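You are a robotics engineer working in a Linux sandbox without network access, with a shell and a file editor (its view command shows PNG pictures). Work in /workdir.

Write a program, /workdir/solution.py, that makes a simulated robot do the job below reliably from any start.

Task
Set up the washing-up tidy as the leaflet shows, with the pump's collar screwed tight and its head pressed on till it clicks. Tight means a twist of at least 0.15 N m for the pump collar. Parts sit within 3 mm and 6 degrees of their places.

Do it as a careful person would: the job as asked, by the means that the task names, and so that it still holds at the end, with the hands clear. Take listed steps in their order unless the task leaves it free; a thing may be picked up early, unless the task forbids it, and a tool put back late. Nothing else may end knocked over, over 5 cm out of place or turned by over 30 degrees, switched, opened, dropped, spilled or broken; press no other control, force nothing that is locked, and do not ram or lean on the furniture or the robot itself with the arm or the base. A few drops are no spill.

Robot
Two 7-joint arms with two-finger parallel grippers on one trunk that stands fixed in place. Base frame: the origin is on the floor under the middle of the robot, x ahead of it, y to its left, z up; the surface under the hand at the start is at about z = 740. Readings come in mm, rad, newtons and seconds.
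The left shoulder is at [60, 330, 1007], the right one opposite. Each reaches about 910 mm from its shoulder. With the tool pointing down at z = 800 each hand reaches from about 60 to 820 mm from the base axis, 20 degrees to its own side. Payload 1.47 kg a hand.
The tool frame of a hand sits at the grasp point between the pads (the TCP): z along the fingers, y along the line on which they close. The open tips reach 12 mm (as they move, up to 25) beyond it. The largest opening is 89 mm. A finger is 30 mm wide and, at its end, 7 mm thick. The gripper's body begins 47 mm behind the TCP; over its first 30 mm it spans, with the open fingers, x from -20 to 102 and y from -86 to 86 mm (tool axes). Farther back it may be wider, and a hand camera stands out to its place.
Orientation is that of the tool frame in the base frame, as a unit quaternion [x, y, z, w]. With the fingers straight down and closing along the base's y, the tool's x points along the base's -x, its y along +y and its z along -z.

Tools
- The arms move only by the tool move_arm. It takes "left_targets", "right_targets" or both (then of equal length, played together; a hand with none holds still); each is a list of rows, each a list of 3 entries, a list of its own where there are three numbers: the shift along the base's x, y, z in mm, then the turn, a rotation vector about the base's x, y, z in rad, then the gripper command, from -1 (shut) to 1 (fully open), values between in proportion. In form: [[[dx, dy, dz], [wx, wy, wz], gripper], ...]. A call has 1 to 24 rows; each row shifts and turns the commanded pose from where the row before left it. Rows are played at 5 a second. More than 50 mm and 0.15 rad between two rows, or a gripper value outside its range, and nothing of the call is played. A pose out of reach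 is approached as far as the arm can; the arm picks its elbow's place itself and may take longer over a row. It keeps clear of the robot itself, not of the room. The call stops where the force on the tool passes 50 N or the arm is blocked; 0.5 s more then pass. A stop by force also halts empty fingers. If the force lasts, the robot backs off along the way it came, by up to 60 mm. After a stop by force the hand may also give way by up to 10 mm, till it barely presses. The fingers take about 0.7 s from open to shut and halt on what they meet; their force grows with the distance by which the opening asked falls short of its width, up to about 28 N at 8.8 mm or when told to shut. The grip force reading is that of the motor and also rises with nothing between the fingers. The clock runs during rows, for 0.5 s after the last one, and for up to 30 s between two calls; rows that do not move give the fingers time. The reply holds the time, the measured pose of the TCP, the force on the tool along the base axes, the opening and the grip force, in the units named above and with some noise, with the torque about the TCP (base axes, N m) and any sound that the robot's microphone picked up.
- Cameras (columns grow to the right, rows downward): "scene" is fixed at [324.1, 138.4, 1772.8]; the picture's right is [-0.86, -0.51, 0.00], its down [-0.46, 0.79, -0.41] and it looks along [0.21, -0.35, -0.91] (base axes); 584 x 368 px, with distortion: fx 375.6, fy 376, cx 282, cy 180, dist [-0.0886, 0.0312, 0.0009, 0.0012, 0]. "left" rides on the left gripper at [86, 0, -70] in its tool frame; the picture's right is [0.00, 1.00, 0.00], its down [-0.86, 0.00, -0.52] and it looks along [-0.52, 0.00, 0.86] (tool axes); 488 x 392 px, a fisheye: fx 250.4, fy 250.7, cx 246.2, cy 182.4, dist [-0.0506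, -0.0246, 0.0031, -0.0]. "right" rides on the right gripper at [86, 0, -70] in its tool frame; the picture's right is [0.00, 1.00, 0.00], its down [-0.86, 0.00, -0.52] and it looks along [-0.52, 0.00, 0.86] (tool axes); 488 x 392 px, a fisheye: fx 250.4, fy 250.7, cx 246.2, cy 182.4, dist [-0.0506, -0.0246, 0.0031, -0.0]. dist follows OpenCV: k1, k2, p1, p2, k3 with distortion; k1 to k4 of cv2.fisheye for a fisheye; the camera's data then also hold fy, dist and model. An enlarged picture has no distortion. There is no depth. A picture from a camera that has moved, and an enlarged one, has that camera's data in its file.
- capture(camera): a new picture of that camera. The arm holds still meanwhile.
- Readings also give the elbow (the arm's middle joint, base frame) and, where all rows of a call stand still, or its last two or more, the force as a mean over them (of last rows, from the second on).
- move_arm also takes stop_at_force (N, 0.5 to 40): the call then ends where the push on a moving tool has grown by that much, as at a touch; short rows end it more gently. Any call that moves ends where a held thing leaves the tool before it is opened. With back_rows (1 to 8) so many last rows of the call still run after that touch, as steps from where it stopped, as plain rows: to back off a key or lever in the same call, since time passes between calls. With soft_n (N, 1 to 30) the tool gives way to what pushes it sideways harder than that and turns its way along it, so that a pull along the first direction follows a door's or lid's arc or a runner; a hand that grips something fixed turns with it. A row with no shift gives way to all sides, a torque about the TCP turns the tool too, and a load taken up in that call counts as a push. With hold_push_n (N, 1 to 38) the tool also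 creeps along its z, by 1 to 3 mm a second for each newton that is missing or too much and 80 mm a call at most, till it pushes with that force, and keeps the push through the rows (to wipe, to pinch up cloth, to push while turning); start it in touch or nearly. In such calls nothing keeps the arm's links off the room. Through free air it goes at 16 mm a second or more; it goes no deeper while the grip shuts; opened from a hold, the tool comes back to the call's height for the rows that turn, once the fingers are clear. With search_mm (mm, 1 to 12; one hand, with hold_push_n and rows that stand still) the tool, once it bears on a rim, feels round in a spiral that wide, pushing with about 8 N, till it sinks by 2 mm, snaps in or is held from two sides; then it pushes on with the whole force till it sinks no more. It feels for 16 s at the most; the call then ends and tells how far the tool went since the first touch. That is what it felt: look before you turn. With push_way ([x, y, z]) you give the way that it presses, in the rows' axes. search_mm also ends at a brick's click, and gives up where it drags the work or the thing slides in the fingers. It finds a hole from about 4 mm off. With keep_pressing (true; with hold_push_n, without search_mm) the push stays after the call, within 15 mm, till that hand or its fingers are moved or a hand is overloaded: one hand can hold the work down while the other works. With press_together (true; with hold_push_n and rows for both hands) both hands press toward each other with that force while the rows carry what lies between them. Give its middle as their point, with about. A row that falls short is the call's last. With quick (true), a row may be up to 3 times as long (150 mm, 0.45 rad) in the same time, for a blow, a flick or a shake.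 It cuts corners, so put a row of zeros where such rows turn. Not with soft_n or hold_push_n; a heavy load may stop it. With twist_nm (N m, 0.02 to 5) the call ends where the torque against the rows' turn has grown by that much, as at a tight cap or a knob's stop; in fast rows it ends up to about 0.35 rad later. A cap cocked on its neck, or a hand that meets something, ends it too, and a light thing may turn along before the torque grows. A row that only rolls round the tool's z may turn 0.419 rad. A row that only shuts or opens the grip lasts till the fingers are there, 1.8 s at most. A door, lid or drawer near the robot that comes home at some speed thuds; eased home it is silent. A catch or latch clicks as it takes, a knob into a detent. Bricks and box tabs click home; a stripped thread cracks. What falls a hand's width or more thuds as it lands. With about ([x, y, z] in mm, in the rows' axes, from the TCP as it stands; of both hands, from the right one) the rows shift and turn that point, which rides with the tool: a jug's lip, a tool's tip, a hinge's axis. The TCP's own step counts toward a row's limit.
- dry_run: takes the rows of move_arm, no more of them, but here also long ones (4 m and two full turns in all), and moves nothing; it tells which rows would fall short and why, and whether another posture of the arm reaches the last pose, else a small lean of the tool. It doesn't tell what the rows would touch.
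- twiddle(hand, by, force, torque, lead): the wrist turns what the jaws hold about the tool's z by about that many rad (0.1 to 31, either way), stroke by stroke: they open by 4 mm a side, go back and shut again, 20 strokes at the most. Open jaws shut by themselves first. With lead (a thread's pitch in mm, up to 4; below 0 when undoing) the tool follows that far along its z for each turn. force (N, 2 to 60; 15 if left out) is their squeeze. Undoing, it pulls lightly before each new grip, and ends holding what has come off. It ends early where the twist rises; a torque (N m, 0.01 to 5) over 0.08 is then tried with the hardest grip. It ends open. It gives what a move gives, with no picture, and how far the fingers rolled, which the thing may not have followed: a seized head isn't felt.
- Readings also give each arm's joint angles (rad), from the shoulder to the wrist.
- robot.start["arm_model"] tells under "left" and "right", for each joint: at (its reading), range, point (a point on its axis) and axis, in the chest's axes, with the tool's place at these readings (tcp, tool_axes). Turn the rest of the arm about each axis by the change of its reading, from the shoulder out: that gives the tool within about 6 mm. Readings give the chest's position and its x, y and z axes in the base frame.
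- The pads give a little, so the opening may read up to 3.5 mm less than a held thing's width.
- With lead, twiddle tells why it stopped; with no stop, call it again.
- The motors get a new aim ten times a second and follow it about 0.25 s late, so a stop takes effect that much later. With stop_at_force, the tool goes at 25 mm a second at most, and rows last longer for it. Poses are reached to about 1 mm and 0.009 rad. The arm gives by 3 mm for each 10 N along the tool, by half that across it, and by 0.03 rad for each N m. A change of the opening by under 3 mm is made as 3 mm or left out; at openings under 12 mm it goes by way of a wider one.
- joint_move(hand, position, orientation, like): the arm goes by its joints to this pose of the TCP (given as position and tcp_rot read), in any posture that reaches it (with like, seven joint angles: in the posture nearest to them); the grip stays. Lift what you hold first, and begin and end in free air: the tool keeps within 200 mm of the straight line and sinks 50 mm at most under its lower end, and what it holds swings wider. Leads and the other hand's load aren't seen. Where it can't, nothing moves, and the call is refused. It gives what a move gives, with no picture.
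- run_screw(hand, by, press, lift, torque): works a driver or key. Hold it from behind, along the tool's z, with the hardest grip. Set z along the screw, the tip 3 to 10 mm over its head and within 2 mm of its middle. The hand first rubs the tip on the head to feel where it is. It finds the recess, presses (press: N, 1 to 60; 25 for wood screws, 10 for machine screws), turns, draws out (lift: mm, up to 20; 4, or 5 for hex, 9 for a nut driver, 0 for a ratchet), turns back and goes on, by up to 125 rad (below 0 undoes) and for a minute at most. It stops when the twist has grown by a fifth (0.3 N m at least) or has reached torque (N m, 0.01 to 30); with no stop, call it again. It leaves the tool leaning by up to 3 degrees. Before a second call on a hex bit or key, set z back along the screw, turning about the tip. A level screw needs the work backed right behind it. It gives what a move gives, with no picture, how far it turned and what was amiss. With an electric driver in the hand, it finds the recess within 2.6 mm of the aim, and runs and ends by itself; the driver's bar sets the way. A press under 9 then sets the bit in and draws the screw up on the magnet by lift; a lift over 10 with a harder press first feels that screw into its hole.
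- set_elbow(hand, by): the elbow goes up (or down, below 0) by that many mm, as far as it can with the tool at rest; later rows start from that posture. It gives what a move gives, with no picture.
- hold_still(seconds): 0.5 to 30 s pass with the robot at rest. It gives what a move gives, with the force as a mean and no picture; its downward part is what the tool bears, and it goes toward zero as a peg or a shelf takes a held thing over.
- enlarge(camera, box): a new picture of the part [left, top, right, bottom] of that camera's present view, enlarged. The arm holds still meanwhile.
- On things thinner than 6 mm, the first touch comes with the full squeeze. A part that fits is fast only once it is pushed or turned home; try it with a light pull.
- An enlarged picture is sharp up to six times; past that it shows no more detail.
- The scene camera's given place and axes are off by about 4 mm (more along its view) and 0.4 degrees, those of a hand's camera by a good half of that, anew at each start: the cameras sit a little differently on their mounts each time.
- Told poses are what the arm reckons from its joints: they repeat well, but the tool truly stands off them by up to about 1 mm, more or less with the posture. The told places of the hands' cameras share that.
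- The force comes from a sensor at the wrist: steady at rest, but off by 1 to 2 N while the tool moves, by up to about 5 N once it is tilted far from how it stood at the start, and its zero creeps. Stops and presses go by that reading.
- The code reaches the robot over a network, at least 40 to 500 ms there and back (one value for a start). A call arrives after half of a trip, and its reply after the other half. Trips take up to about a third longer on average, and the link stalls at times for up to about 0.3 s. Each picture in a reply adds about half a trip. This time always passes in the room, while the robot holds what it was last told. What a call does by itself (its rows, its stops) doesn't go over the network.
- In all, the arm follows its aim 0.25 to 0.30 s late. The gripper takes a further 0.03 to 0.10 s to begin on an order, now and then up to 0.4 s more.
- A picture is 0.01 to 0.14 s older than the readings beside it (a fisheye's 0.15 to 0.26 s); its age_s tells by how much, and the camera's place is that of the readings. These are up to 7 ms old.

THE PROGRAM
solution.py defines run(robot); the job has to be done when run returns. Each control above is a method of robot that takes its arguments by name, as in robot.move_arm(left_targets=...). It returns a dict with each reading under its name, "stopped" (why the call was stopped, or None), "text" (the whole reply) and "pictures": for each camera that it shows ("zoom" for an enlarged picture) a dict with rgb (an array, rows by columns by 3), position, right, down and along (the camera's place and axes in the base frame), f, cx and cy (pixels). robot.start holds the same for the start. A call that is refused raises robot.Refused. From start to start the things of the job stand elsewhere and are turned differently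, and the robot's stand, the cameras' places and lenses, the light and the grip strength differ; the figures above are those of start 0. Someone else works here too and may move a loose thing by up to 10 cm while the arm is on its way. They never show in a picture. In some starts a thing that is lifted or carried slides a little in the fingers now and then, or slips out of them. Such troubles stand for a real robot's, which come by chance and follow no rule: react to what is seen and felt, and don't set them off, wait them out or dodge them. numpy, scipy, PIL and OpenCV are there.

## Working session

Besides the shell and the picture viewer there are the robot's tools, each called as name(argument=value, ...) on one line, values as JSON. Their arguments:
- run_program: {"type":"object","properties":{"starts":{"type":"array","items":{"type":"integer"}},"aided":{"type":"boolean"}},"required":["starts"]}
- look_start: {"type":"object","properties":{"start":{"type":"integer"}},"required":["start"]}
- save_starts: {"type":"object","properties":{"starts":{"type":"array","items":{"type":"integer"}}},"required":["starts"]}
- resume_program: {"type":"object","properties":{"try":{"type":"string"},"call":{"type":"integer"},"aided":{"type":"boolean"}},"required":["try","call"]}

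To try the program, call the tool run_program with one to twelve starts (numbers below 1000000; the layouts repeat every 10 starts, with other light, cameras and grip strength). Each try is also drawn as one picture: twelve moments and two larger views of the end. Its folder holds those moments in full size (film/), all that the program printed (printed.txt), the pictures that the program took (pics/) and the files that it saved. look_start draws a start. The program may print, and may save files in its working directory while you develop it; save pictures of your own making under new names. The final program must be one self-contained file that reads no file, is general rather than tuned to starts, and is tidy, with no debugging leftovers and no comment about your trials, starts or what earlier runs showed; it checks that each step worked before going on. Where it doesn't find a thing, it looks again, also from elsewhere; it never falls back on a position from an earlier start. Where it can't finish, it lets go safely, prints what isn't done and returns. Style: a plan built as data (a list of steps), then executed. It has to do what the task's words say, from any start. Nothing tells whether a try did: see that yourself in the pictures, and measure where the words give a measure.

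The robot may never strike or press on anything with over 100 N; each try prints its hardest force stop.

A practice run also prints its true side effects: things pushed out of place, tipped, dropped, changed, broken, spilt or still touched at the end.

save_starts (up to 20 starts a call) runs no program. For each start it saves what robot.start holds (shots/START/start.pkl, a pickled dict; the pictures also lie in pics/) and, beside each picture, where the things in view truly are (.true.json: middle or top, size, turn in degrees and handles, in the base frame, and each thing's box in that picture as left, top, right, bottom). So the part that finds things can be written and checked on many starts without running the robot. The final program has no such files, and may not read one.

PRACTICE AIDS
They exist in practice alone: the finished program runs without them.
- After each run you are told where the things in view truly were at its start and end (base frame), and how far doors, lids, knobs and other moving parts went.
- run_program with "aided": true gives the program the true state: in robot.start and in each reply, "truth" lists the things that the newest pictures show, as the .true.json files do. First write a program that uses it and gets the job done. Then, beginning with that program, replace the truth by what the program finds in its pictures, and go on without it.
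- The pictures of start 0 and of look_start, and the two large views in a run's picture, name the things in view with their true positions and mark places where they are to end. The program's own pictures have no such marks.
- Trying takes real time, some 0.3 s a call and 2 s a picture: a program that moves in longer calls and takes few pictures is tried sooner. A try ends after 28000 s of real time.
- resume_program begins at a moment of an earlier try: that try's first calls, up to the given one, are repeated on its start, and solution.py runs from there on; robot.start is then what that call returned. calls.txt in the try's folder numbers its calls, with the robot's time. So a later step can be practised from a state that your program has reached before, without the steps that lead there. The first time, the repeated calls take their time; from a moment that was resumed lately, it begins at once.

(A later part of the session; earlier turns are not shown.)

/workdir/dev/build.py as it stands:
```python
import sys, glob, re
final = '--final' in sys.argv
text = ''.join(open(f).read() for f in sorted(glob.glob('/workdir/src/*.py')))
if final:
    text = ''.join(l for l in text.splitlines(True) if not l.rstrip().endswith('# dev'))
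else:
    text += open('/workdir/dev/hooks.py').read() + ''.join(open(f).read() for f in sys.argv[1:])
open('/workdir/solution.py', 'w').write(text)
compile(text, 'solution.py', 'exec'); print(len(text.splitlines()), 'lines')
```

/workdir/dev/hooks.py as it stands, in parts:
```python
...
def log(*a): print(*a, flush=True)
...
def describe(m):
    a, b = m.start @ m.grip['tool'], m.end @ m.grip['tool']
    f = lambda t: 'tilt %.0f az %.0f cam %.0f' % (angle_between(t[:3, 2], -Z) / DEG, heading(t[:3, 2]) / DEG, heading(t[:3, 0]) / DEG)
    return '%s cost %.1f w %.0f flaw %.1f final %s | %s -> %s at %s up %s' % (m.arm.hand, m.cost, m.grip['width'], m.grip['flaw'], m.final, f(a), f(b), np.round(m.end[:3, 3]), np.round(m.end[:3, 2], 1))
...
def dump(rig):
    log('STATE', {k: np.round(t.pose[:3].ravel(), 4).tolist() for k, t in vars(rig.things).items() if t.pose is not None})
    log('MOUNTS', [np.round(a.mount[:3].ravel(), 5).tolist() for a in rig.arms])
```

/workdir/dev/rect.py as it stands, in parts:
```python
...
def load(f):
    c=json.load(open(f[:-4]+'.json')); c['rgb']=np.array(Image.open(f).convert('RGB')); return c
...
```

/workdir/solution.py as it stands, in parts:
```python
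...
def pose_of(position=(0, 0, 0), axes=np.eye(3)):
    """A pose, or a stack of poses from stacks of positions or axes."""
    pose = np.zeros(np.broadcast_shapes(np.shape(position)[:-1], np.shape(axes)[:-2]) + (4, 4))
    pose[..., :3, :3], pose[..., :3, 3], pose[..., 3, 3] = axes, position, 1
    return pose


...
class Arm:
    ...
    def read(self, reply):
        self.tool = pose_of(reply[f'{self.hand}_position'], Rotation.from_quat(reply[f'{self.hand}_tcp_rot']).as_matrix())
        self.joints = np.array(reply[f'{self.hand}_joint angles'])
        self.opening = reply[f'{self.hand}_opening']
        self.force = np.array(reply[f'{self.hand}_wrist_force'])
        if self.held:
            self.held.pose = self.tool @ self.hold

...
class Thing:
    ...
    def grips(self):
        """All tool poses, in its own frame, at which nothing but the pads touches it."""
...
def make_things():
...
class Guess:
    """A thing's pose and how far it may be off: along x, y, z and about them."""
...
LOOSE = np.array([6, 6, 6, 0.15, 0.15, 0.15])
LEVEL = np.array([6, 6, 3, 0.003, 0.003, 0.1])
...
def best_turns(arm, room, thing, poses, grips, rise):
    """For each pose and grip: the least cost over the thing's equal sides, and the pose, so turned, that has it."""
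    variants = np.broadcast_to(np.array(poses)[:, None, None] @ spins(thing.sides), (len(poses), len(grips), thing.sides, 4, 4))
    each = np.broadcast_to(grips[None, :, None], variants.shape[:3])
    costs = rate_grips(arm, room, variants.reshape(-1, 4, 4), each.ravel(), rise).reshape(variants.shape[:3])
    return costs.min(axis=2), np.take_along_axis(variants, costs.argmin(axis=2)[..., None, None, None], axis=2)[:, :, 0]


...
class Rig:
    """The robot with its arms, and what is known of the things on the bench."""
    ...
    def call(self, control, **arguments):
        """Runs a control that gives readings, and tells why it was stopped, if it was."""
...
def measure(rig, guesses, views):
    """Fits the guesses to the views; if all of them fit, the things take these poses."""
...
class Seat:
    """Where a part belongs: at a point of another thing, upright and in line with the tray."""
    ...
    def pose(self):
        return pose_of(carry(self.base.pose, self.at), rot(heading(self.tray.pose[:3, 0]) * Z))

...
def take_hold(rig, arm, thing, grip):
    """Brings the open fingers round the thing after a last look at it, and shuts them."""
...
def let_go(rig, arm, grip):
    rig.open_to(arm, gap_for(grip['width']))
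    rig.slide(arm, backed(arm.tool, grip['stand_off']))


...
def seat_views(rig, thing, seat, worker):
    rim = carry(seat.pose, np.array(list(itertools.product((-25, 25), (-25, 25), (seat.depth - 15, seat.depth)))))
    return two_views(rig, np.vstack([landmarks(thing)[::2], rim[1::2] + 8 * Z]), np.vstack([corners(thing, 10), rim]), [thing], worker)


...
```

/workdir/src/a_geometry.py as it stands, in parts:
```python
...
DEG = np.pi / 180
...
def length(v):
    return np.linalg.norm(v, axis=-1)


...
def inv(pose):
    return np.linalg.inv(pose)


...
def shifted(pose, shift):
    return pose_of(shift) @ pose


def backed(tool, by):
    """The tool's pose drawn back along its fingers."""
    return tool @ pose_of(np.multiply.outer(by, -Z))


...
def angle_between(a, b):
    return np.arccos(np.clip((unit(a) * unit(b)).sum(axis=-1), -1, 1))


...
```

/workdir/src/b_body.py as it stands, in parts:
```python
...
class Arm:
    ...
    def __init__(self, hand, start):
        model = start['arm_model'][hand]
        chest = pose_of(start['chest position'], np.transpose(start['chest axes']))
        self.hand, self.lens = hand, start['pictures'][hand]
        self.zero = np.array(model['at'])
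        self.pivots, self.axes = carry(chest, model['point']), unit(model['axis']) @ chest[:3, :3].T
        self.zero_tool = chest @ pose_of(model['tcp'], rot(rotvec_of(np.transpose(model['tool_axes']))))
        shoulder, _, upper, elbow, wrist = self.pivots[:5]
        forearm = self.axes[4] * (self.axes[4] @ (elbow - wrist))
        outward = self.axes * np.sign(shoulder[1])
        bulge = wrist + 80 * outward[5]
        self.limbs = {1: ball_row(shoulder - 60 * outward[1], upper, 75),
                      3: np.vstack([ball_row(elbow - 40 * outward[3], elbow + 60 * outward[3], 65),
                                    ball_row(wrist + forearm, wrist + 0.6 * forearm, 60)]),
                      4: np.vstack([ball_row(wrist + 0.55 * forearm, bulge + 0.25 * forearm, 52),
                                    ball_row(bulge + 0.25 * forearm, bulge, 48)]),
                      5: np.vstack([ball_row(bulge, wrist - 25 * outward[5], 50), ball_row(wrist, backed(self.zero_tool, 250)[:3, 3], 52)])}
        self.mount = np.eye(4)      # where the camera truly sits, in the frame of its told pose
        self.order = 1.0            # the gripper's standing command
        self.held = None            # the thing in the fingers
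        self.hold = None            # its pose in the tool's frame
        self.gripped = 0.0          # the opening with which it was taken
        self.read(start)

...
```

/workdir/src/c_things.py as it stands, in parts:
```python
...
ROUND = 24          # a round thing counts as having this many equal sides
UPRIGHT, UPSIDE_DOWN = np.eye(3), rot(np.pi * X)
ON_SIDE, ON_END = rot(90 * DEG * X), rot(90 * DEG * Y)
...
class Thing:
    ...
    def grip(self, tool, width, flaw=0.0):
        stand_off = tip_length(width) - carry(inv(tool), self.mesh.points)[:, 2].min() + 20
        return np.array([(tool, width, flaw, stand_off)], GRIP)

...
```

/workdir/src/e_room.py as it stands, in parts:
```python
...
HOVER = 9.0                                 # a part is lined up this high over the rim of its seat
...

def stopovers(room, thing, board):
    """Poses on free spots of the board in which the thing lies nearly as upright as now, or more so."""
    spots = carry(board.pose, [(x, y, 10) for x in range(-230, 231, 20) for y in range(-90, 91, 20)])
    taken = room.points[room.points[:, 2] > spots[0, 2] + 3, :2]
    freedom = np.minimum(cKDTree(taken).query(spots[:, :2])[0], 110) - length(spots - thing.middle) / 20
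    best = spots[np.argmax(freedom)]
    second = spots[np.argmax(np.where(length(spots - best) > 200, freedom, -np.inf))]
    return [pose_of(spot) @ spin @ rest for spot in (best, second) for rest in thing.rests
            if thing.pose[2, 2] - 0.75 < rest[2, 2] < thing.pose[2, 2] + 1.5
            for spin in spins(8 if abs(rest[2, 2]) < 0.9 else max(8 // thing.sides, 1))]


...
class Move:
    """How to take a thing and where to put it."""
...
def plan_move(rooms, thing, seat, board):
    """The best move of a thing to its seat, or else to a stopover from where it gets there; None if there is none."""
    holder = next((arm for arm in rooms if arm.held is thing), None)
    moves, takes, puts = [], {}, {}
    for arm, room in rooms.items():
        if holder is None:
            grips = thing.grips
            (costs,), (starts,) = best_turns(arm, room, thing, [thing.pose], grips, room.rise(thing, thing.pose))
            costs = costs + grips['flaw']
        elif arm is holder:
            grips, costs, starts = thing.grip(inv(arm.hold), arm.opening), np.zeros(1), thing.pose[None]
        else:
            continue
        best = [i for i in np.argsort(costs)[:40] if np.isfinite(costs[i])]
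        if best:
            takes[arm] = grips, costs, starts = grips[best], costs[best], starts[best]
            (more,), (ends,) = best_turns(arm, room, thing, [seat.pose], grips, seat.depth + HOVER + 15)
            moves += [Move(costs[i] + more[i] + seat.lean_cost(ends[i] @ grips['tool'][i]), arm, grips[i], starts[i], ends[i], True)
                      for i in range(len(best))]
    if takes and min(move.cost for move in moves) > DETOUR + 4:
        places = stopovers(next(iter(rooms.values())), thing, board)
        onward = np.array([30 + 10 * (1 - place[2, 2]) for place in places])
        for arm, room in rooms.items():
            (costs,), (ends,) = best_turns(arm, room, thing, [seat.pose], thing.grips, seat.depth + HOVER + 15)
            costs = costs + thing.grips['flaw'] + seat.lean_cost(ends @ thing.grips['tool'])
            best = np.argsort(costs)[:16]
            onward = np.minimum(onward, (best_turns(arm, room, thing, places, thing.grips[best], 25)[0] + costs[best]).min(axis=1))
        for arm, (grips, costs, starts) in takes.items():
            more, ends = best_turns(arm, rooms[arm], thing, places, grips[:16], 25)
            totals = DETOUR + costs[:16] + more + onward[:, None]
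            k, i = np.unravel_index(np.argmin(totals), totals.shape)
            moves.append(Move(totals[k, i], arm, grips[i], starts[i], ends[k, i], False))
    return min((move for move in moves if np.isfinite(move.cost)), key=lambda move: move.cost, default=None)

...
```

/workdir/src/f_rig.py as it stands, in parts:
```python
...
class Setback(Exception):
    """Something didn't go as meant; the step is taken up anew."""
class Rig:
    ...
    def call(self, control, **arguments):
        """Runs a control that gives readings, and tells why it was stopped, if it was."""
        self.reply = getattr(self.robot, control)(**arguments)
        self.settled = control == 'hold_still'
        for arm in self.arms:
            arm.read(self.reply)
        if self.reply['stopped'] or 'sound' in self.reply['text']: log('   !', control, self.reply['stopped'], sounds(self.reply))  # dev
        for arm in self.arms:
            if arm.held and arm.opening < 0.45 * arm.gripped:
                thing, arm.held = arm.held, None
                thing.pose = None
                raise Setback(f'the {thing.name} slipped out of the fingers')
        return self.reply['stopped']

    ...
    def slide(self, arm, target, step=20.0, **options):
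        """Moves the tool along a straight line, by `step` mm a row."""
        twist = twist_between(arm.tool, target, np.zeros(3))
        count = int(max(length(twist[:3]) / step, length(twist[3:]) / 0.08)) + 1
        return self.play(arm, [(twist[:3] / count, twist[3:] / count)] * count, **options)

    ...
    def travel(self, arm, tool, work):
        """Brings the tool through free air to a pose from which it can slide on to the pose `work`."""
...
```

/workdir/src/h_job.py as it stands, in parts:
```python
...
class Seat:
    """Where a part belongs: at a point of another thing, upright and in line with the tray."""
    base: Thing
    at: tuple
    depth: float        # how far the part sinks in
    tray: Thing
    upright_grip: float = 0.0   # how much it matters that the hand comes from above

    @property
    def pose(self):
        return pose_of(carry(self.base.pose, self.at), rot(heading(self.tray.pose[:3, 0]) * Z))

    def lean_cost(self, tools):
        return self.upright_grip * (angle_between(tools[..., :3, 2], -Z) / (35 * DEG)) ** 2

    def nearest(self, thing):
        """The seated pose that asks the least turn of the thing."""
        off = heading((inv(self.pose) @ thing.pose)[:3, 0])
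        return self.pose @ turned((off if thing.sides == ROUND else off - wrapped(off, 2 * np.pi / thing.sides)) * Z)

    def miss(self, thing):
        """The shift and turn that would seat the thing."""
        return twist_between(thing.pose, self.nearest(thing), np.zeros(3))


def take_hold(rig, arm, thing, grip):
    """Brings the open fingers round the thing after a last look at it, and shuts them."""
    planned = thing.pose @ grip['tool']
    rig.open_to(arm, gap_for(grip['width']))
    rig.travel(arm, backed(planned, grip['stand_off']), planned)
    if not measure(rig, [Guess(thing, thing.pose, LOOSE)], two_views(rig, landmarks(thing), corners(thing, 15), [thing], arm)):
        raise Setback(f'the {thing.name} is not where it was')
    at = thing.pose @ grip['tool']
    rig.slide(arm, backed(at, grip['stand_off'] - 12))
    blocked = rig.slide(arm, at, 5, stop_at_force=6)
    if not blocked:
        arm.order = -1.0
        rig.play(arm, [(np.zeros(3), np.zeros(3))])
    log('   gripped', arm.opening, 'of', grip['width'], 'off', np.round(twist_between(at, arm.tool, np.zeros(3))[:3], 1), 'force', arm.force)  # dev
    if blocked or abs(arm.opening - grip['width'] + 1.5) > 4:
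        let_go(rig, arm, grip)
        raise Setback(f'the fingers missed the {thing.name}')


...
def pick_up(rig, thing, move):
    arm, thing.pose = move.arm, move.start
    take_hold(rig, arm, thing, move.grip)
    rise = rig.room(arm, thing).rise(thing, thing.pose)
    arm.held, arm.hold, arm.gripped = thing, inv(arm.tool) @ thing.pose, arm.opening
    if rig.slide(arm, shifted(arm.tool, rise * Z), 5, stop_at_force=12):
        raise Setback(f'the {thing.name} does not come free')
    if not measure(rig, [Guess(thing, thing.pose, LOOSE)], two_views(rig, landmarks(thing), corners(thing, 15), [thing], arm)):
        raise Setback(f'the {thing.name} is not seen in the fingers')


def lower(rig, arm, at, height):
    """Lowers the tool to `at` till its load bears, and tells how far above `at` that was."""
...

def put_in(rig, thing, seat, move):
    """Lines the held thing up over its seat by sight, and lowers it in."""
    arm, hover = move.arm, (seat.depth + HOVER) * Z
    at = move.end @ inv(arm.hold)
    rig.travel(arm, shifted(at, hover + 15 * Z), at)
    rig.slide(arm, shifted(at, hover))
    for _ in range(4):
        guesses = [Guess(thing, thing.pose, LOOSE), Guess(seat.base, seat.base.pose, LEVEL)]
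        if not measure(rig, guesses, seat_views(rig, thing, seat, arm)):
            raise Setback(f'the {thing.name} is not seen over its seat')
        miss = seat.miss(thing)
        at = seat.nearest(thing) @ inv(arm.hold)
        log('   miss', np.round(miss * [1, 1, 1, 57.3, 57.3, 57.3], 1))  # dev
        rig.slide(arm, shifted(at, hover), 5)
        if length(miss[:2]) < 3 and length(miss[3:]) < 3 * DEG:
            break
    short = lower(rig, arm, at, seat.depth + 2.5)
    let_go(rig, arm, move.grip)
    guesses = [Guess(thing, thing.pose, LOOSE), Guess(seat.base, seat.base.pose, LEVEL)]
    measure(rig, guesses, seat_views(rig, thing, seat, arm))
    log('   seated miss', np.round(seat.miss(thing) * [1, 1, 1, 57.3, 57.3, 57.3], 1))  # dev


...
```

```bash
cd /workdir && head -c 7500 runs/009_start1/printed.txt | cut -c1-210
```

```text
   [0] tray at [560.3  10.3 750. ] tilt 0.1 yaw -90.4 score 0.60 [0.61 0.57 0.58 0.57 0.67 0.65] share [1. 1. 1. 1. 1. 1.] moved 0.7
   mount [ 2.44  1.22 -4.98 -0.01 -0.24  0.12]
   mount [ 0.56  0.59 -1.91 -0.25 -0.13  0.3 ]
the sponge cradle in the middle pocket t 43.0
  move sponge cradle right cost 0.3 w 52 flaw 0.0 final True | tilt 0 az 0 cam -83 -> tilt 0 az 0 cam 90 at [547.  10. 758.] up [0. 0. 1.]
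   [1] sponge cradle at [ 491.2 -235.1  750.6] tilt 0.5 yaw 97.2 score 0.60 [0.62 0.6 ] share [0.94 1.  ] moved 1.0
   gripped 51.9 of 52.0 off [ 0.2 -0.   0.2] force [-0.2 -0.1  0.2]
   [2] sponge cradle at [ 490.6 -235.2  776.7] tilt 1.3 yaw 96.9 score 0.50 [0.52 0.5 ] share [0.77 0.98] moved 1.3
  move sponge cradle right cost 0.6 w 52 flaw 0.0 final True | tilt 1 az -33 cam -83 -> tilt 0 az -29 cam 90 at [547.  10. 758.] up [0. 0. 1.]
   [3] sponge cradle at [545.9  10.6 782.8] tilt 1.1 yaw -90.7 score 0.64 [0.71 0.6 ] share [0.82 0.97] moved 1.9
   [4] tray at [560.7  10.3 750.5] tilt 0.1 yaw -90.5 score 0.65 [0.81 0.64] share [0.13 0.39] moved 0.6
   miss [  1.8  -0.2 -24.4   0.7   0.8   0.2]
   lowered to [ 0.4 -0.7 19.2  0.  -0.1  0.2] force [ 0.   0.  -0.7]
   lowered to [-0.4 -0.3  2.6 -0.4  0.3  0.3] force [ 0.1  0.  -0.5]
   ! move_arm stopped in row 5 (right hand): the force on the tool changed by as much as was asked; the commanded pose now lies on the row's line, as far along as the tool got []
   bears at [-0.2  0.   1.7 -0.2  0.2  0.3] force [-0.1 -0.1  0.3]
   [5] sponge cradle at [547.7   9.9 759.5] tilt 0.4 yaw -90.1 score 0.70 [0.76 0.68] share [0.69 0.94] moved 0.8
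   [6] tray at [560.8  10.  750.6] tilt 0.2 yaw -90.6 score 0.65 [0.67 0.7 ] share [0.28 0.37] moved 0.4
   seated miss [ 0.1  0.2 -0.9  0.   0.4 -0.4]
the brush dish in the round pocket t 94.4
  move brush dish right cost 2.1 w 54 flaw 0.5 final True | tilt 0 az 0 cam 90 -> tilt 0 az 0 cam 14 at [547. -72. 759.] up [0. 0. 1.]
   [7] brush dish at [ 615.1 -204.6  750.5] tilt 0.9 yaw -91.4 score 0.76 [0.73 0.8 ] share [0.83 1.  ] moved 1.3
   gripped 53.6 of 54.0 off [-0.1 -0.6 -0.5] force [-0.1  0.  -0.2]
   [8] brush dish at [ 615.2 -206.3  773.6] tilt 1.1 yaw -90.6 score 0.63 [0.76 0.56] share [0.67 0.93] moved 3.1
  move brush dish right cost 0.6 w 54 flaw 0.0 final True | tilt 1 az -36 cam 89 -> tilt 1 az 54 cam 44 at [547. -72. 759.] up [0. 0. 1.]
   [9] brush dish at [547.8 -70.9 786.4] tilt 0.6 yaw -135.8 score 0.70 [0.73 0.7 ] share [0.75 0.91] moved 3.1
   [10] tray at [561.5  10.4 750.2] tilt 0.2 yaw -90.6 score 0.69 [0.74 0.76] share [0.2  0.17] moved 0.8
   miss [ -0.2  -0.5 -28.   -0.6  -0.3  -0. ]
   lowered to [-0.2  0.2 18.7 -0.2 -0.4  0.5] force [ 0.1 -0.1 -0.6]
   lowered to [ 0.2  0.3  2.6 -0.1  0.3 -0.1] force [ 0.1  0.2 -0.7]
   ! move_arm stopped in row 5 (right hand): the force on the tool changed by as much as was asked; the commanded pose now lies on the row's line, as far along as the tool got []
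   bears at [ 0.7  0.6  1.8 -0.2  0.2 -0.2] force [0.1 0.  0.1]
   [11] brush dish at [547.9 -71.4 759.8] tilt 0.6 yaw -135.4 score 0.77 [0.84 0.74] share [0.65 0.81] moved 0.7
   [12] tray at [562.   10.6 750.4] tilt 0.2 yaw -90.7 score 0.76 [0.76 0.87] share [0.3  0.21] moved 0.6
   seated miss [ 0.   0.2 -1.3  0.5  0.2 -0. ]
the brush in its dish t 149.4
  move palm brush right cost 0.7 w 42 flaw 0.0 final True | tilt 0 az 0 cam 141 -> tilt 0 az 0 cam 104 at [548. -71. 765.] up [0. 0. 1.]
   [13] palm brush at [ 697.8 -175.4  751.6] tilt 0.4 yaw -40.0 score 0.60 [0.62 0.6 ] share [0.9 1. ] moved 1.6
   gripped 42.0 of 42.0 off [ 0.3 -0.6 -0.5] force [ 0.  -0.2 -0.1]
   [14] palm brush at [ 696.5 -175.2  776.7] tilt 0.0 yaw -38.5 score 0.56 [0.63 0.52] share [0.7  0.92] moved 1.1
  move palm brush right cost 1.0 w 42 flaw 0.0 final True | tilt 0 az 7 cam 140 -> tilt 0 az -44 cam 88 at [548. -71. 765.] up [0. 0. 1.]
   [15] palm brush at [548.8 -72.3 794.8] tilt 0.5 yaw -92.4 score 0.57 [0.58 0.58] share [0.7  0.91] moved 0.9
   [16] brush dish at [548.  -72.  758.9] tilt 0.6 yaw -135.7 score 0.60 [0.56 0.69] share [0.55 0.48] moved 1.1
   miss [ -0.8   0.3 -30.9  -0.4   0.3   0. ]
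   lowered to [-0.5  0.6 23.5 -0.2 -0.2 -0. ] force [ 0.  -0.1 -0.4]
   lowered to [-0.1 -0.3  3.2  0.2  0.2 -0. ] force [ 0.  -0.2 -0.5]
   ! move_arm stopped in row 5 (right hand): the force on the tool changed by as much as was asked; the commanded pose now lies on the row's line, as far along as the tool got []
   bears at [ 0.4 -0.3  1.9  0.2  0.1 -0. ] force [0.2 0.  0.5]
   [17] palm brush at [548.6 -72.4 765.8] tilt 0.2 yaw -92.7 score 0.64 [0.61 0.7 ] share [0.78 0.87] moved 0.2
   [18] brush dish at [548.5 -71.8 760.1] tilt 0.6 yaw -137.0 score 0.82 [0.85 0.85] share [0.41 0.5 ] moved 1.3
   seated miss [-0.1  0.6 -0.7 -0.   0.2  0. ]
the flask in the square pocket t 217.2
  move flask left cost 0.0 w 52 flaw 0.0 final True | tilt 0 az 0 cam -5 -> tilt 0 az 0 cam 89 at [563.  93. 758.] up [0. 0. 1.]
   [19] flask at [583.8 204.5 751.2] tilt 0.6 yaw 174.7 score 0.61 [0.69 0.56] share [0.91 1.  ] moved 1.9
   gripped 51.9 of 52.0 off [-0.   0.   0.6] force [-0.2  0.3  0.2]
   [20] flask at [583.4 203.1 775.7] tilt 0.6 yaw 174.0 score 0.55 [0.62 0.49] share [0.88 0.86] moved 1.1
  move flask left cost 0.0 w 52 flaw 0.0 final True | tilt 1 az 87 cam -5 -> tilt 1 az 130 cam -0 at [563.  93. 758.] up [0. 0. 1.]
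   [21] flask at [563.6  92.2 784.3] tilt 0.4 yaw 179.8 score 0.60 [0.64 0.58] share [0.89 0.93] moved 0.5
   [22] tray at [559.2   8.9 750.1] tilt 0.2 yaw -90.3 score 0.68 [0.68 0.75] share [0.1  0.34] moved 3.3
   miss [ -4.   -1.3 -26.1  -0.1   0.4  -0.1]
   [23] flask at [559.5  90.9 783.4] tilt 0.2 yaw 179.3 score 0.58 [0.64 0.54] share [0.89 0.93] moved 0.3
   [24] tray at [558.9   8.8 750.2] tilt 0.2 yaw -90.3 score 0.68 [0.62 0.75] share [0.12 0.35] moved 0.3
   miss [ -0.1  -0.1 -25.1   0.2  -0.1   0.3]
   lowered to [ 0.2  0.4 17.7  0.  -0.2  0.1] force [-0.1 -0.2 -2.1]
   lowered to [ 0.3 -0.1  3.1  0.1 -0.2  0.1] force [-0.2 -0.2 -2. ]
   ! move_arm stopped in row 5 (left hand): the force on the tool changed by as much as was asked; the commanded pose now lies on the row's line, as far along as the tool got []
   bears at [ 0.7  0.1  2.3  0.  -0.  -0.3] force [-0.3 -0.3 -2. ]
   [25] flask at [559.8  90.9 760.1] tilt 0.2 yaw 179.3 score 0.59 [0.64 0.57] share [0.81 1.  ] moved 0.7
   [26] tray at [559.4   9.3 749.3] tilt 0.2 yaw -90.8 score 0.69 [0.74 0.78] share [0.16 0.14] moved 1.2
   seated miss [ 0.8  0.4 -2.6 -0.2 -0.1 -0.1]
the barrel in the flask t 273.4
  move pump barrel left cost 0.3 w 15 flaw 0.0 final True | tilt 0 az 0 cam 90 -> tilt 0 az 0 cam 104 at [560.  91. 775.] up [0. 0. 1.]
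   [27] pump barrel at [651.3 195.4 754.8] tilt 0.4 yaw -88.5 score 0.74 [0.72 0.77] share [0.84 0.88] moved 1.4
   gripped 14.8 of 15.0 off [-0.1 -0.   0.7] force [-0.1 -0.5 -0.1]
   [28] pump barrel at [651.4 194.9 810. ] tilt 0.6 yaw -87.1 score 0.65 [0.68 0.64] share [0.62 0.67] moved 0.5
  move pump barrel left cost 0.2 w 15 flaw 0.0 final True | tilt 1 az 136 cam 92 -> tilt 0 az 83 cam -107 at [560.  91. 775.] up [0. 0. 1.]
   [29] pump barrel at [558.5  91.3 888. ] tilt 0.2 yaw 80.7 score 0.71 [0.8  0.66] share [0.67 0.7 ] moved 1.9
   [30] flask at [560.6  92.5 758.4] tilt 0.1 yaw 179.1 score 0.53 [0.52 0.56] share [0.55 0.88] moved 2.4
   miss [   2.     1.2 -115.     0.1    0.1   -0. ]
   lowered to [ -0.2   0.9 107.6  -0.2  -0.    0.5] force [-0.3  0.
```

View /workdir/runs/009_start1/film.png

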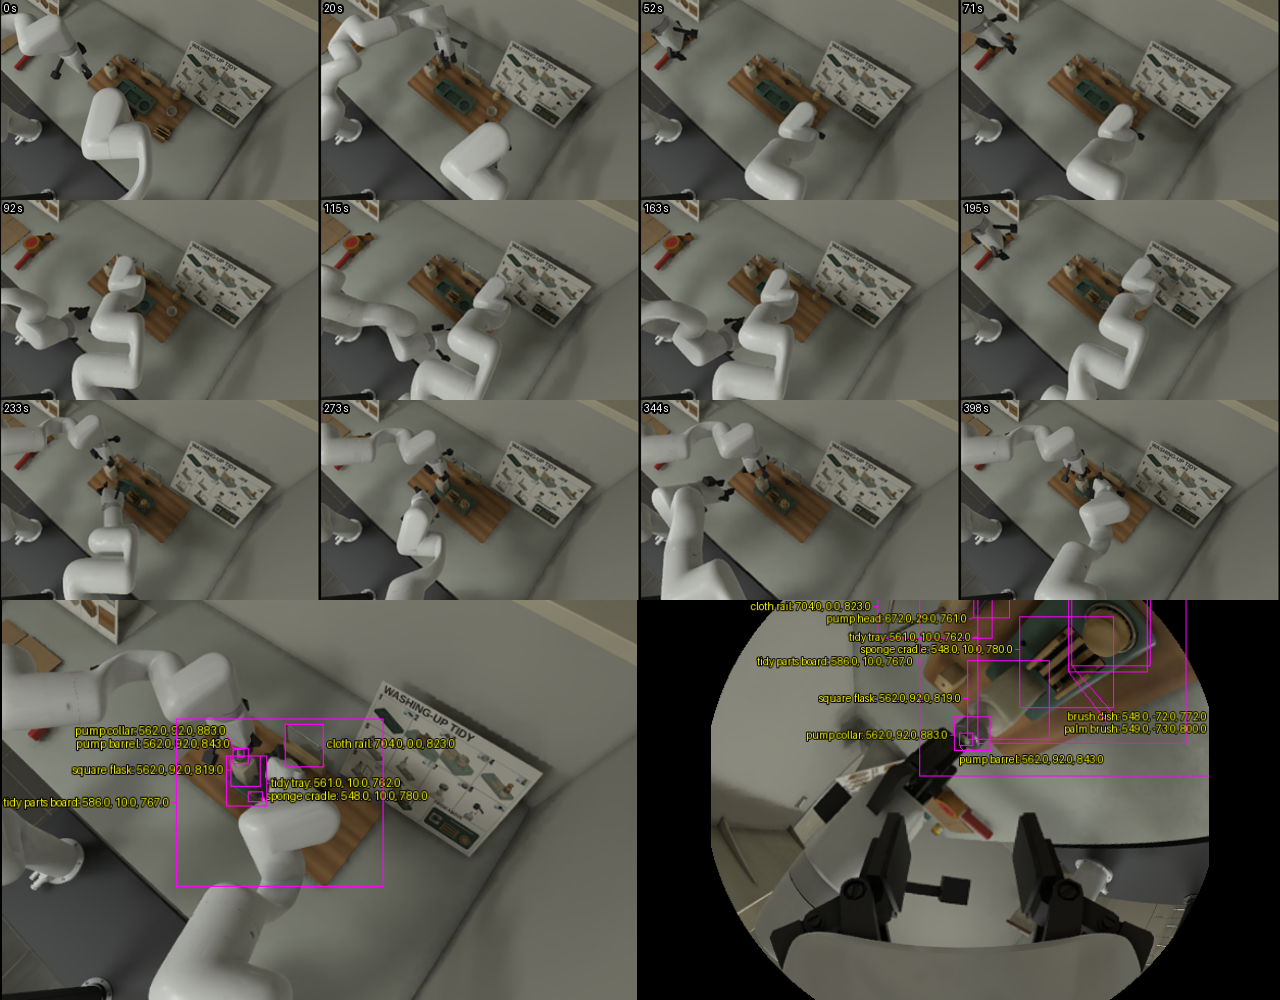

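```bash
cd /workdir && head -5 runs/009_start1/calls.txt | cut -c1-200; tail -4 runs/009_start1/calls.txt | cut -c1-200; python3 - <<'E'
s=open('/workdir/dev/hooks.py').read()
s+='''
class Counted:
    def __init__(s, robot): s.r, s.n, s.start, s.Refused = robot, 0, robot.start, robot.Refused
    def __getattr__(s, name):
        f = getattr(s.r, name)
        def g(**k):
            s.n += 1
            return f(**k)
        return g
def checkpoint(rig, k):
    st = {'poses': {n: t.pose for n, t in vars(rig.things).items()}, 'mounts': [a.mount for a in rig.arms], 'orders': [a.order for a in rig.arms], 'call': rig.robot.n, 'step': k,
          'start': {n: v for n, v in rig.robot.start.items() if n != 'pictures'}, 'lens': {a.hand: {**a.lens, 'rgb': np.zeros(a.lens['rgb'].shape[:2] + (0,))} for a in rig.arms}}
    pickle.dump(st, open('state%d.pkl' % k, 'wb')); log('  checkpoint', k, 'call', rig.robot.n)
RESUME = None
def resumed(robot):
    now = robot.start; robot.start = {**RESUME['start'], 'pictures': RESUME['lens']}; robot.n = RESUME['call']
    rig = Rig(robot, make_things())
    for n, p in RESUME['poses'].items(): getattr(rig.things, n).pose = p
    for a, m, o in zip(rig.arms, RESUME['mounts'], RESUME['orders']): a.mount, a.order = m, o
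    rig.call('hold_still', seconds=0.5)
    return rig
'''
open('/workdir/dev/hooks.py','w').write(s)
open('/workdir/dev/build.py','w').write('''import sys, glob, re, pickle
final = '--final' in sys.argv
text = ''.join(open(f).read() for f in sorted(glob.glob('/workdir/src/*.py')))
if final:
    text = ''.join(l for l in text.splitlines(True) if not l.rstrip().endswith('# dev'))
else:
    text += open('/workdir/dev/hooks.py').read()
    for f in sys.argv[1:]:
        if f.endswith('.pkl'):
            text += 'RESUME = pickle.loads(%r)\\n' % open(f, 'rb').read(); print('resume at call', pickle.load(open(f, 'rb'))['call'])
        else: text += open(f).read()
open('/workdir/solution.py', 'w').write(text)
compile(text, 'solution.py', 'exec'); print(len(text.splitlines()), 'lines')
''')
import pickle,numpy as np
L=open('/workdir/runs/009_start1/printed.txt').read().splitlines()
P=eval([l for l in L if l.startswith('STATE')][0][6:]); M=eval([l for l in L if l.startswith('MOUNTS')][0][7:])
f=lambda v: np.vstack([np.reshape(v,(3,4)),[0,0,0,1]])
st=pickle.load(open('/workdir/shots/1/start.pkl','rb'))
pickle.dump({'poses':{k:f(v) for k,v in P.items()},'mounts':[f(m) for m in M],'orders':[47/44-1,0.2],'call':230,'step':6,'start':{k:v for k,v in st.items() if k!='pictures'},'lens':{h:{**st['pictures'][h],'rgb':np.zeros((392,488,0))} for h in ('left','right')}},open('/workdir/runs/009_start1/state6.pkl','wb'))
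E
cat > dev/x1.py <<'E'
def brief(r): log(' | '.join(l for l in r['text'].split('\n') if not re.match(r'(right|chest|left_(joint|elbow|tcp))',l)))
def run(robot):
    rig=resumed(Counted(robot)); t=rig.things; arm=rig.arms[0]; th=t.collar
    room=rig.room(arm,th,parked=True)
    G=th.grips[(th.grips['tool'][:,2,2]<-0.999)&(th.grips['flaw']==0)]
    th.pose=pose_of(th.pose[:3,3])
    (c,),(p,)=best_turns(arm,room,th,[th.pose],G,20); i=np.argmin(c); th.pose=p[i]
    take_hold(rig,arm,th,G[i])
    rig.call('twiddle',hand='left',by=20,force=20,torque=0.22,lead=3.4); brief(rig.reply)
    rig.call('twiddle',hand='left',by=6,force=20,torque=0.22,lead=3.4); brief(rig.reply)
    let_go(rig,arm,G[i])
    seat=Seat(t.barrel, (0, 0, 92.3), 46.7, t.tray, 2)
    th.pose=seat.pose
    measure(rig,[Guess(th,th.pose,LOOSE),Guess(t.barrel,t.barrel.pose,LEVEL),Guess(t.flask,t.flask.pose,LEVEL)],seat_views(rig,th,seat,arm))
    checkpoint(rig,7)
E
python3 dev/build.py dev/x1.py runs/009_start1/state6.pkl
```

```text
1 1.6 s joint_move
2 3.7 s joint_move
3 5.8 s joint_move
4 7.0 s hold_still
5 7.2 s enlarge
227 396.5 s joint_move
228 397.7 s hold_still
229 397.9 s enlarge
230 398.2 s enlarge
resume at call 230
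1279 lines
```

resume_program(try="runs/009_start1", call=230, aided=true)

```text
start 1: the program ran to its end; ended at 511 s after 22 calls; force stops 0; side effects: none; picture: runs/010_start1/film.png
truly, at the start (base frame, mm): sponge cradle middle [492.0, -235.0, 771.0], turned 97.0 degrees; brush dish middle [616.0, -205.0, 763.0], turned -90.0 degrees; palm brush middle [698.0, -176.0, 786.0], turned -84.0 degrees; square flask middle [585.0, 205.0, 810.0], turned -5.0 degrees; pump barrel middle [651.0, 195.0, 823.0], turned -90.0 degrees; cloth rail middle [704.0, 0.0, 823.0], turned -90.0 degrees; pump collar middle [742.0, 175.0, 749.0], turned 40.0 degrees; pump head middle [672.0, 29.0, 761.0], turned 88.0 degrees; tidy tray middle [561.0, 10.0, 762.0], turned -90.0 degrees; tidy parts board middle [586.0, 10.0, 767.0], turned -90.0 degrees
truly, at the end (base frame, mm): sponge cradle middle [548.0, 10.0, 780.0], turned -90.0 degrees; brush dish middle [548.0, -72.0, 772.0], turned -135.0 degrees; palm brush middle [549.0, -73.0, 800.0], turned -136.0 degrees; square flask middle [561.0, 92.0, 819.0], turned 1.0 degrees; pump barrel middle [560.0, 92.0, 843.0], turned 70.0 degrees; cloth rail middle [704.0, 0.0, 823.0], turned -90.0 degrees; pump collar middle [561.0, 92.0, 876.0], turned 45.0 degrees; pump head middle [672.0, 29.0, 761.0], turned 88.0 degrees; tidy tray middle [561.0, 10.0, 762.0], turned -90.0 degrees; tidy parts board middle [586.0, 10.0, 767.0], turned -90.0 degrees
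   [0] pump collar at [561.2  94.  874.2] tilt 3.5 yaw 30.8 score 0.63 [0.66 0.64] share [0.45 0.69] moved 0.4
   gripped 36.4 of 35.5 off [-0.7 -0.6 -1.4] force [ 0.4 -1.4  0. ]
   ! twiddle the twist at the wrist rose to the torque asked for []
t: 485.4 | left_position: [563.0, 88.5, 899.5] | left_wrist_force: [-0.1, -0.4, -0.2] | left_mean force: [-0.2, -0.52, -0.21] | left_torque: [0.07, -0.02, 0.0] | left_opening: 54.0 | left_grasp_force: 0.0 | fingers rolled: 15.673 | strokes: 7 | stopped: the twist at the wrist rose to the torque asked for
   ! twiddle the twist at the wrist rose to the torque asked for []
t: 497.5 | left_position: [562.7, 89.2, 900.1] | left_wrist_force: [-0.5, -0.4, -0.3] | left_mean force: [-0.48, -0.23, -0.27] | left_torque: [0.06, -0.08, 0.0] | left_opening: 53.2 | left_grasp_force: 0.0 | fingers rolled: 0.035 | strokes: 2 | stopped: the twist at the wrist rose to the torque asked for
   [1] pump collar at [559.7  93.1 867.8] tilt 0.8 yaw -98.5 score 0.60 [0.58 0.64] share [0.72 0.69] moved 3.0
   [2] pump barrel at [559.8  93.4 775.1] tilt 0.4 yaw 75.8 score 0.56 [0.4  0.69] share [0.16 0.32] moved 3.1
   [3] flask at [560.3  93.  760.6] tilt 0.2 yaw -179.1 score 0.53 [0.53 0.58] share [0.36 0.39] moved 0.8
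  checkpoint 7 call 252
```

```bash
cd /workdir && python3 - <<'E'
s=open('src/h_job.py').read()
a=s.index("def put_in(rig")
s=s[:a]+'''def line_up(rig, arm, seat):
    """Holds the load just over its seat, lined up by sight, and gives the tool's pose that seats it."""
    thing = arm.held
    for _ in range(4):
        guesses = [Guess(thing, thing.pose, LOOSE), Guess(seat.base, seat.base.pose, LEVEL)]
        if not measure(rig, guesses, seat_views(rig, thing, seat, arm)):
            raise Setback(f'the {thing.name} is not seen over its seat')
        miss = seat.miss(thing)
        at = seat.nearest(thing) @ inv(arm.hold)
        log('   miss', np.round(miss * [1, 1, 1, 57.3, 57.3, 57.3], 1))  # dev
        rig.slide(arm, shifted(at, (seat.depth + HOVER) * Z), 5)
        if length(miss[:2]) < 3 and length(miss[3:]) < 3 * DEG:
            return at
    raise Setback(f'the {thing.name} does not stay in line')


def put_in(rig, thing, seat, move):
    arm, hover = move.arm, (seat.depth + HOVER) * Z
    at = move.end @ inv(arm.hold)
    rig.travel(arm, shifted(at, hover + 15 * Z), at)
    rig.slide(arm, shifted(at, hover))
    at = line_up(rig, arm, seat)
    short = lower(rig, arm, at, seat.depth + 2.5)
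    probe(rig, arm, thing, at)  # dev
    let_go(rig, arm, move.grip)
    guesses = [Guess(thing, thing.pose, LOOSE), Guess(seat.base, seat.base.pose, LEVEL)]
    measure(rig, guesses, seat_views(rig, thing, seat, arm))
    log('   seated miss', np.round(seat.miss(thing) * [1, 1, 1, 57.3, 57.3, 57.3], 1))  # dev


def set_down(rig, thing, move):
    arm = move.arm
    at = move.end @ inv(arm.hold)
    rig.travel(arm, shifted(at, 25 * Z), at)
    lower(rig, arm, at, 10)
    let_go(rig, arm, move.grip)


def next_move(rig, thing, seat):
    move = plan_move({arm: rig.room(arm, thing, parked=True) for arm in rig.arms}, thing, seat, rig.things.board)
    if move is None:
        raise Setback(f'there is no way to move the {thing.name}')
    log('  move', thing.name, describe(move))  # dev
    return move


def fit_part(rig, thing, seat):
    while True:
        pick_up(rig, thing, next_move(rig, thing, seat))
        move = next_move(rig, thing, seat)
        if move.final:
            return put_in(rig, thing, seat, move)
        set_down(rig, thing, move)
'''
open('src/h_job.py','w').write(s)
E
cat > dev/x1.py <<'E'
def brief(r,h): log(' | '.join(l for l in r['text'].split('\n') if not re.match(r'(%s|chest|%s_(joint|elbow|tcp))'%('left' if h=='right' else 'right',h),l)))
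def probe(rig,arm,thing,at):
    if thing is rig.things.head:
        for f in (8,16,24,32):
            rig.slide(arm,shifted(arm.tool,-11*Z),0.5,stop_at_force=f); brief(rig.reply,arm.hand); log(np.round(arm.tool[:3,3]-at[:3,3],1))
    if thing is rig.things.rail:
        rig.slide(arm,shifted(arm.tool,-11*Z),0.5,stop_at_force=8); brief(rig.reply,arm.hand); log(np.round(arm.tool[:3,3]-at[:3,3],1))
def run(robot):
    rig=resumed(Counted(robot)); t=rig.things
    fit_part(rig,t.head,Seat(t.barrel,(0,0,126),13,t.tray,4))
    checkpoint(rig,8)
    fit_part(rig,t.rail,Seat(t.tray,(35,37,4),20,t.tray))
    log(rig.robot.enlarge(camera='left',box=[100,50,400,350])['truth'])
E
python3 dev/build.py dev/x1.py runs/010_start1/state7.pkl; tail -2 runs/010_start1/calls.txt; head -2 runs/010_start1/calls.txt
```

```text
resume at call 252
1274 lines
251 510.1 s enlarge
252 510.4 s enlarge
1 1.6 s joint_move
2 3.7 s joint_move
```

resume_program(try="runs/010_start1", call=252, aided=true)

```text
start 1: the program crashed; ended at 541 s after 15 calls; force stops 0; side effects: none; picture: runs/011_start1/film.png
truly, at the start (base frame, mm): sponge cradle middle [492.0, -235.0, 771.0], turned 97.0 degrees; brush dish middle [616.0, -205.0, 763.0], turned -90.0 degrees; palm brush middle [698.0, -176.0, 786.0], turned -84.0 degrees; square flask middle [585.0, 205.0, 810.0], turned -5.0 degrees; pump barrel middle [651.0, 195.0, 823.0], turned -90.0 degrees; cloth rail middle [704.0, 0.0, 823.0], turned -90.0 degrees; pump collar middle [742.0, 175.0, 749.0], turned 40.0 degrees; pump head middle [672.0, 29.0, 761.0], turned 88.0 degrees; tidy tray middle [561.0, 10.0, 762.0], turned -90.0 degrees; tidy parts board middle [586.0, 10.0, 767.0], turned -90.0 degrees
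truly, at the end (base frame, mm): sponge cradle middle [548.0, 10.0, 780.0], turned -90.0 degrees; brush dish middle [548.0, -72.0, 772.0], turned -135.0 degrees; palm brush middle [549.0, -73.0, 800.0], turned -136.0 degrees; square flask middle [561.0, 92.0, 819.0], turned 1.0 degrees; pump barrel middle [560.0, 92.0, 843.0], turned 70.0 degrees; cloth rail middle [704.0, 0.0, 823.0], turned -90.0 degrees; pump collar middle [561.0, 92.0, 876.0], turned 45.0 degrees; pump head middle [672.0, 29.0, 761.0], turned 88.0 degrees; tidy parts board middle [586.0, 10.0, 767.0], turned -90.0 degrees; tidy tray middle [561.0, 10.0, 762.0], turned -90.0 degrees; tidy leaflet middle [843.0, -310.0, 873.0], turned -88.0 degrees
  move pump head left cost 14.2 w 7 flaw 6.0 final True | tilt 33 az 26 cam -84 -> tilt 33 az -153 cam 97 at [559.  93. 901.] up [0. 0. 1.]
   [0] pump head at [669.8  11.7 749.4] tilt 0.4 yaw 87.6 score 0.72 [0.67 0.79] share [1. 1.] moved 1.6
   ! move_arm stopped in row 7 (left hand): the force on the tool changed by as much as was asked; the commanded pose now lies on the row's line, as far along as the tool got []
   gripped 18.1 of 6.6 off [-0.1  0.1  0.1] force [-0.2 -0.3  0. ]
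Traceback (most recent call last):
  File "solution.py", line 1270, in run
    fit_part(rig,t.head,Seat(t.barrel,(0,0,126),13,t.tray,4))
    ~~~~~~~~^^^^^^^^^^^^^^^^^^^^^^^^^^^^^^^^^^^^^^^^^^^^^^^^^
  File "solution.py", line 1197, in fit_part
    pick_up(rig, thing, next_move(rig, thing, seat))
    ~~~~~~~^^^^^^^^^^^^^^^^^^^^^^^^^^^^^^^^^^^^^^^^^
  File "solution.py", line 1125, in pick_up
    take_hold(rig, arm, thing, move.grip)
    ~~~~~~~~~^^^^^^^^^^^^^^^^^^^^^^^^^^^^
  File "solution.py", line 1115, in take_hold
    raise Setback(f'the fingers missed the {thing.name}')
<run_path>.Setback: the fingers missed the pump head
```

```bash
cd /workdir && python3 - <<'E'
s=open('src/h_job.py').read()
s=s.replace('''    blocked = rig.slide(arm, at, 5, stop_at_force=6)
    if not blocked:
''','''    if rig.slide(arm, at, 4, stop_at_force=5):
        rig.slide(arm, backed(arm.tool, 1.5))
    blocked = length((arm.tool - at)[:3, 3]) > 4.5
    if not blocked:
''')
s=s.replace("arm.held, arm.hold, arm.gripped = thing, inv(arm.tool) @ thing.pose, arm.opening","arm.held, arm.hold, arm.grip = thing, inv(arm.tool) @ thing.pose, move.grip")
open('src/h_job.py','w').write(s)
s=open('src/b_body.py').read()
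s=s.replace("self.gripped = 0.0          # the opening with which it was taken","self.grip = None            # the grip with which it was taken")
open('src/b_body.py','w').write(s)
s=open('src/f_rig.py').read()
s=s.replace("0.45 * arm.gripped","0.4 * arm.grip['width']")
open('src/f_rig.py','w').write(s)
s=open('src/e_room.py').read()
s=s.replace("thing.grip(inv(arm.hold), arm.opening), np.zeros(1)","thing.grip(inv(arm.hold), arm.grip['width'], arm.grip['flaw']), np.zeros(1)")
s=s.replace('''            (more,), (ends,) = best_turns(arm, room, thing, [seat.pose], grips, seat.depth + HOVER + 15)
            moves += [Move(costs[i] + more[i] + seat.lean_cost(ends[i] @ grips['tool'][i]), arm, grips[i], starts[i], ends[i], True)
                      for i in range(len(best))]
''','''            more, ends = rate_seating(arm, room, thing, seat, grips)
            moves += [Move(costs[i] + more[i], arm, grips[i], starts[i], ends[i], True) for i in range(len(best))]
''')
s=s.replace('''            (costs,), (ends,) = best_turns(arm, room, thing, [seat.pose], thing.grips, seat.depth + HOVER + 15)
            costs = costs + thing.grips['flaw'] + seat.lean_cost(ends @ thing.grips['tool'])
''','''            costs = rate_seating(arm, room, thing, seat, thing.grips)[0] + thing.grips['flaw']
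''')
s=s.replace('''def stopovers(''','''def rate_seating(arm, room, thing, seat, grips):
    """For each grip: the cost of seating the thing with it, and the thing's pose then."""
    (costs,), (ends,) = best_turns(arm, room, thing, [seat.pose], grips, seat.depth + HOVER + 15)
    lean = angle_between(grips['tool'][:, :3, 2], -Z) / (35 * DEG)
    return np.where(grips['flaw'] < SHAKY, costs + seat.from_above * lean ** 2, np.inf), ends


def stopovers(''')
open('src/e_room.py','w').write(s)
s=open('src/h_job.py').read()
s=s.replace("upright_grip: float = 0.0   #","from_above: float = 0.0     #")
a=s.index("    def lean_cost"); b=s.index("    def nearest"); s=s[:a]+s[b:]
open('src/h_job.py','w').write(s)
s=open('src/c_things.py').read()
s=s.replace("UPRIGHT, UPSIDE_DOWN =","SHAKY = 3.0         # a pinch with this flaw will do to move a thing, but not to seat it\nUPRIGHT, UPSIDE_DOWN =")
open('src/c_things.py','w').write(s)
E
python3 dev/build.py dev/x1.py runs/010_start1/state7.pkl
```

```text
resume at call 252
1279 lines
```

resume_program(try="runs/010_start1", call=252, aided=true)

```text
start 1: the program ran to its end; ended at 705 s after 101 calls; force stops 0; side effects: none; picture: runs/012_start1/film.png
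truly, at the start (base frame, mm): sponge cradle middle [492.0, -235.0, 771.0], turned 97.0 degrees; brush dish middle [616.0, -205.0, 763.0], turned -90.0 degrees; palm brush middle [698.0, -176.0, 786.0], turned -84.0 degrees; square flask middle [585.0, 205.0, 810.0], turned -5.0 degrees; pump barrel middle [651.0, 195.0, 823.0], turned -90.0 degrees; cloth rail middle [704.0, 0.0, 823.0], turned -90.0 degrees; pump collar middle [742.0, 175.0, 749.0], turned 40.0 degrees; pump head middle [672.0, 29.0, 761.0], turned 88.0 degrees; tidy tray middle [561.0, 10.0, 762.0], turned -90.0 degrees; tidy parts board middle [586.0, 10.0, 767.0], turned -90.0 degrees
truly, at the end (base frame, mm): sponge cradle middle [548.0, 10.0, 780.0], turned -90.0 degrees; brush dish middle [549.0, -72.0, 772.0], turned -135.0 degrees; palm brush middle [549.0, -73.0, 800.0], turned -136.0 degrees; square flask middle [562.0, 91.0, 819.0], turned 0.0 degrees; pump barrel middle [561.0, 91.0, 843.0], turned 69.0 degrees; cloth rail middle [598.0, -25.0, 828.0], turned -90.0 degrees; pump collar middle [562.0, 91.0, 876.0], turned 43.0 degrees; pump head middle [561.0, 74.0, 914.0], turned -92.0 degrees; tidy tray middle [561.0, 10.0, 762.0], turned -90.0 degrees; tidy parts board middle [586.0, 10.0, 767.0], turned -90.0 degrees; tidy leaflet middle [843.0, -310.0, 873.0], turned -88.0 degrees
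 the tool got []
   bears at [ 0.1  0.2  5.7  0.1 -0.1  0.2] force [ 0.1 -0.4  0.6]
   ! move_arm stopped in row 15 (right hand): the force on the tool changed by as much as was asked; the commanded pose now lies on the row's line, as far along as the tool got []
t: 700.0 | right_position: [594.6, -24.4, 910.6] | right_wrist_force: [0.4, -0.1, 1.0] | right_torque: [0.06, 0.0, 0.01] | right_opening: 6.0 | right_grasp_force: 27.0 | right joints allow a turn about the tool's z of: [4.538, -2.443] | stopped in row 15 (right hand): the force on the tool changed by as much as was asked; the commanded pose now lies on the row's line, as far along as the tool got
[0.2 0.2 5.7]
   [12] cloth rail at [599.  -24.1 759.7] tilt 0.5 yaw -90.7 score 0.74 [0.81 0.7 ] share [0.91 0.84] moved 0.8
   [13] tray at [561.7  10.8 750.7] tilt 0.2 yaw -90.4 score 0.56 [0.63 0.55] share [0.31 0.44] moved 0.8
   seated miss [-0.6 -0.5 -5.2 -0.3  0.4  0.2]
[{'name': 'sponge cradle', 'centre': [548.0, 10.0, 780.0], 'size': [82.0, 54.0, 42.0], 'yaw': -90.0, 'tilt': 0, 'foot_top_z': [759.0, 801.0]}, {'name': 'brush dish', 'centre': [549.0, -72.0, 772.0], 'size': [54.0, 54.0, 26.0], 'yaw': -135.0, 'tilt': 0, 'foot_top_z': [759.0, 785.0]}, {'name': 'palm brush', 'centre': [549.0, -73.0, 800.0], 'size': [42.0, 42.0, 72.0], 'yaw': -136.0, 'tilt': 0, 'foot_top_z': [764.0, 836.0]}, {'name': 'square flask', 'centre': [562.0, 91.0, 819.0], 'size': [52.0, 52.0, 120.0], 'yaw': 0.0, 'tilt': 0, 'foot_top_z': [759.0, 879.0]}, {'name': 'pump barrel', 'centre': [561.0, 91.0, 843.0], 'size': [26.0, 26.0, 139.0], 'yaw': 69.0, 'tilt': 0, 'foot_top_z': [774.0, 913.0]}, {'name': 'cloth rail', 'centre': [598.0, -25.0, 828.0], 'size': [128.0, 6.0, 139.0], 'yaw': -90.0, 'tilt': 0, 'foot_top_z': [759.0, 898.0]}, {'name': 'pump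 collar', 'centre': [562.0, 91.0, 876.0], 'size': [36.0, 36.0, 18.0], 'yaw': 43.0, 'tilt': 0, 'foot_top_z': [867.0, 885.0]}, {'name': 'pump head', 'centre': [561.0, 74.0, 914.0], 'size': [59.0, 24.0, 22.0], 'yaw': -92.0, 'tilt': 2, 'foot_top_z': [902.0, 925.0]}, {'name': 'tidy tray', 'centre': [561.0, 10.0, 762.0], 'size': [240.0, 104.0, 24.0], 'yaw': -90.0, 'tilt': 0, 'foot_top_z': [750.0, 774.0]}, {'name': 'tidy parts board', 'centre': [586.0, 10.0, 767.0], 'size': [560.0, 270.0, 54.0], 'yaw': -90.0, 'tilt': 0, 'foot_top_z': [740.0, 794.0]}, {'name': 'tidy leaflet', 'centre': [843.0, -310.0, 873.0], 'size': [420.0, 193.0, 265.0], 'yaw': -88.0, 'tilt': 0, 'foot_top_z': [740.0, 1005.0]}]
```

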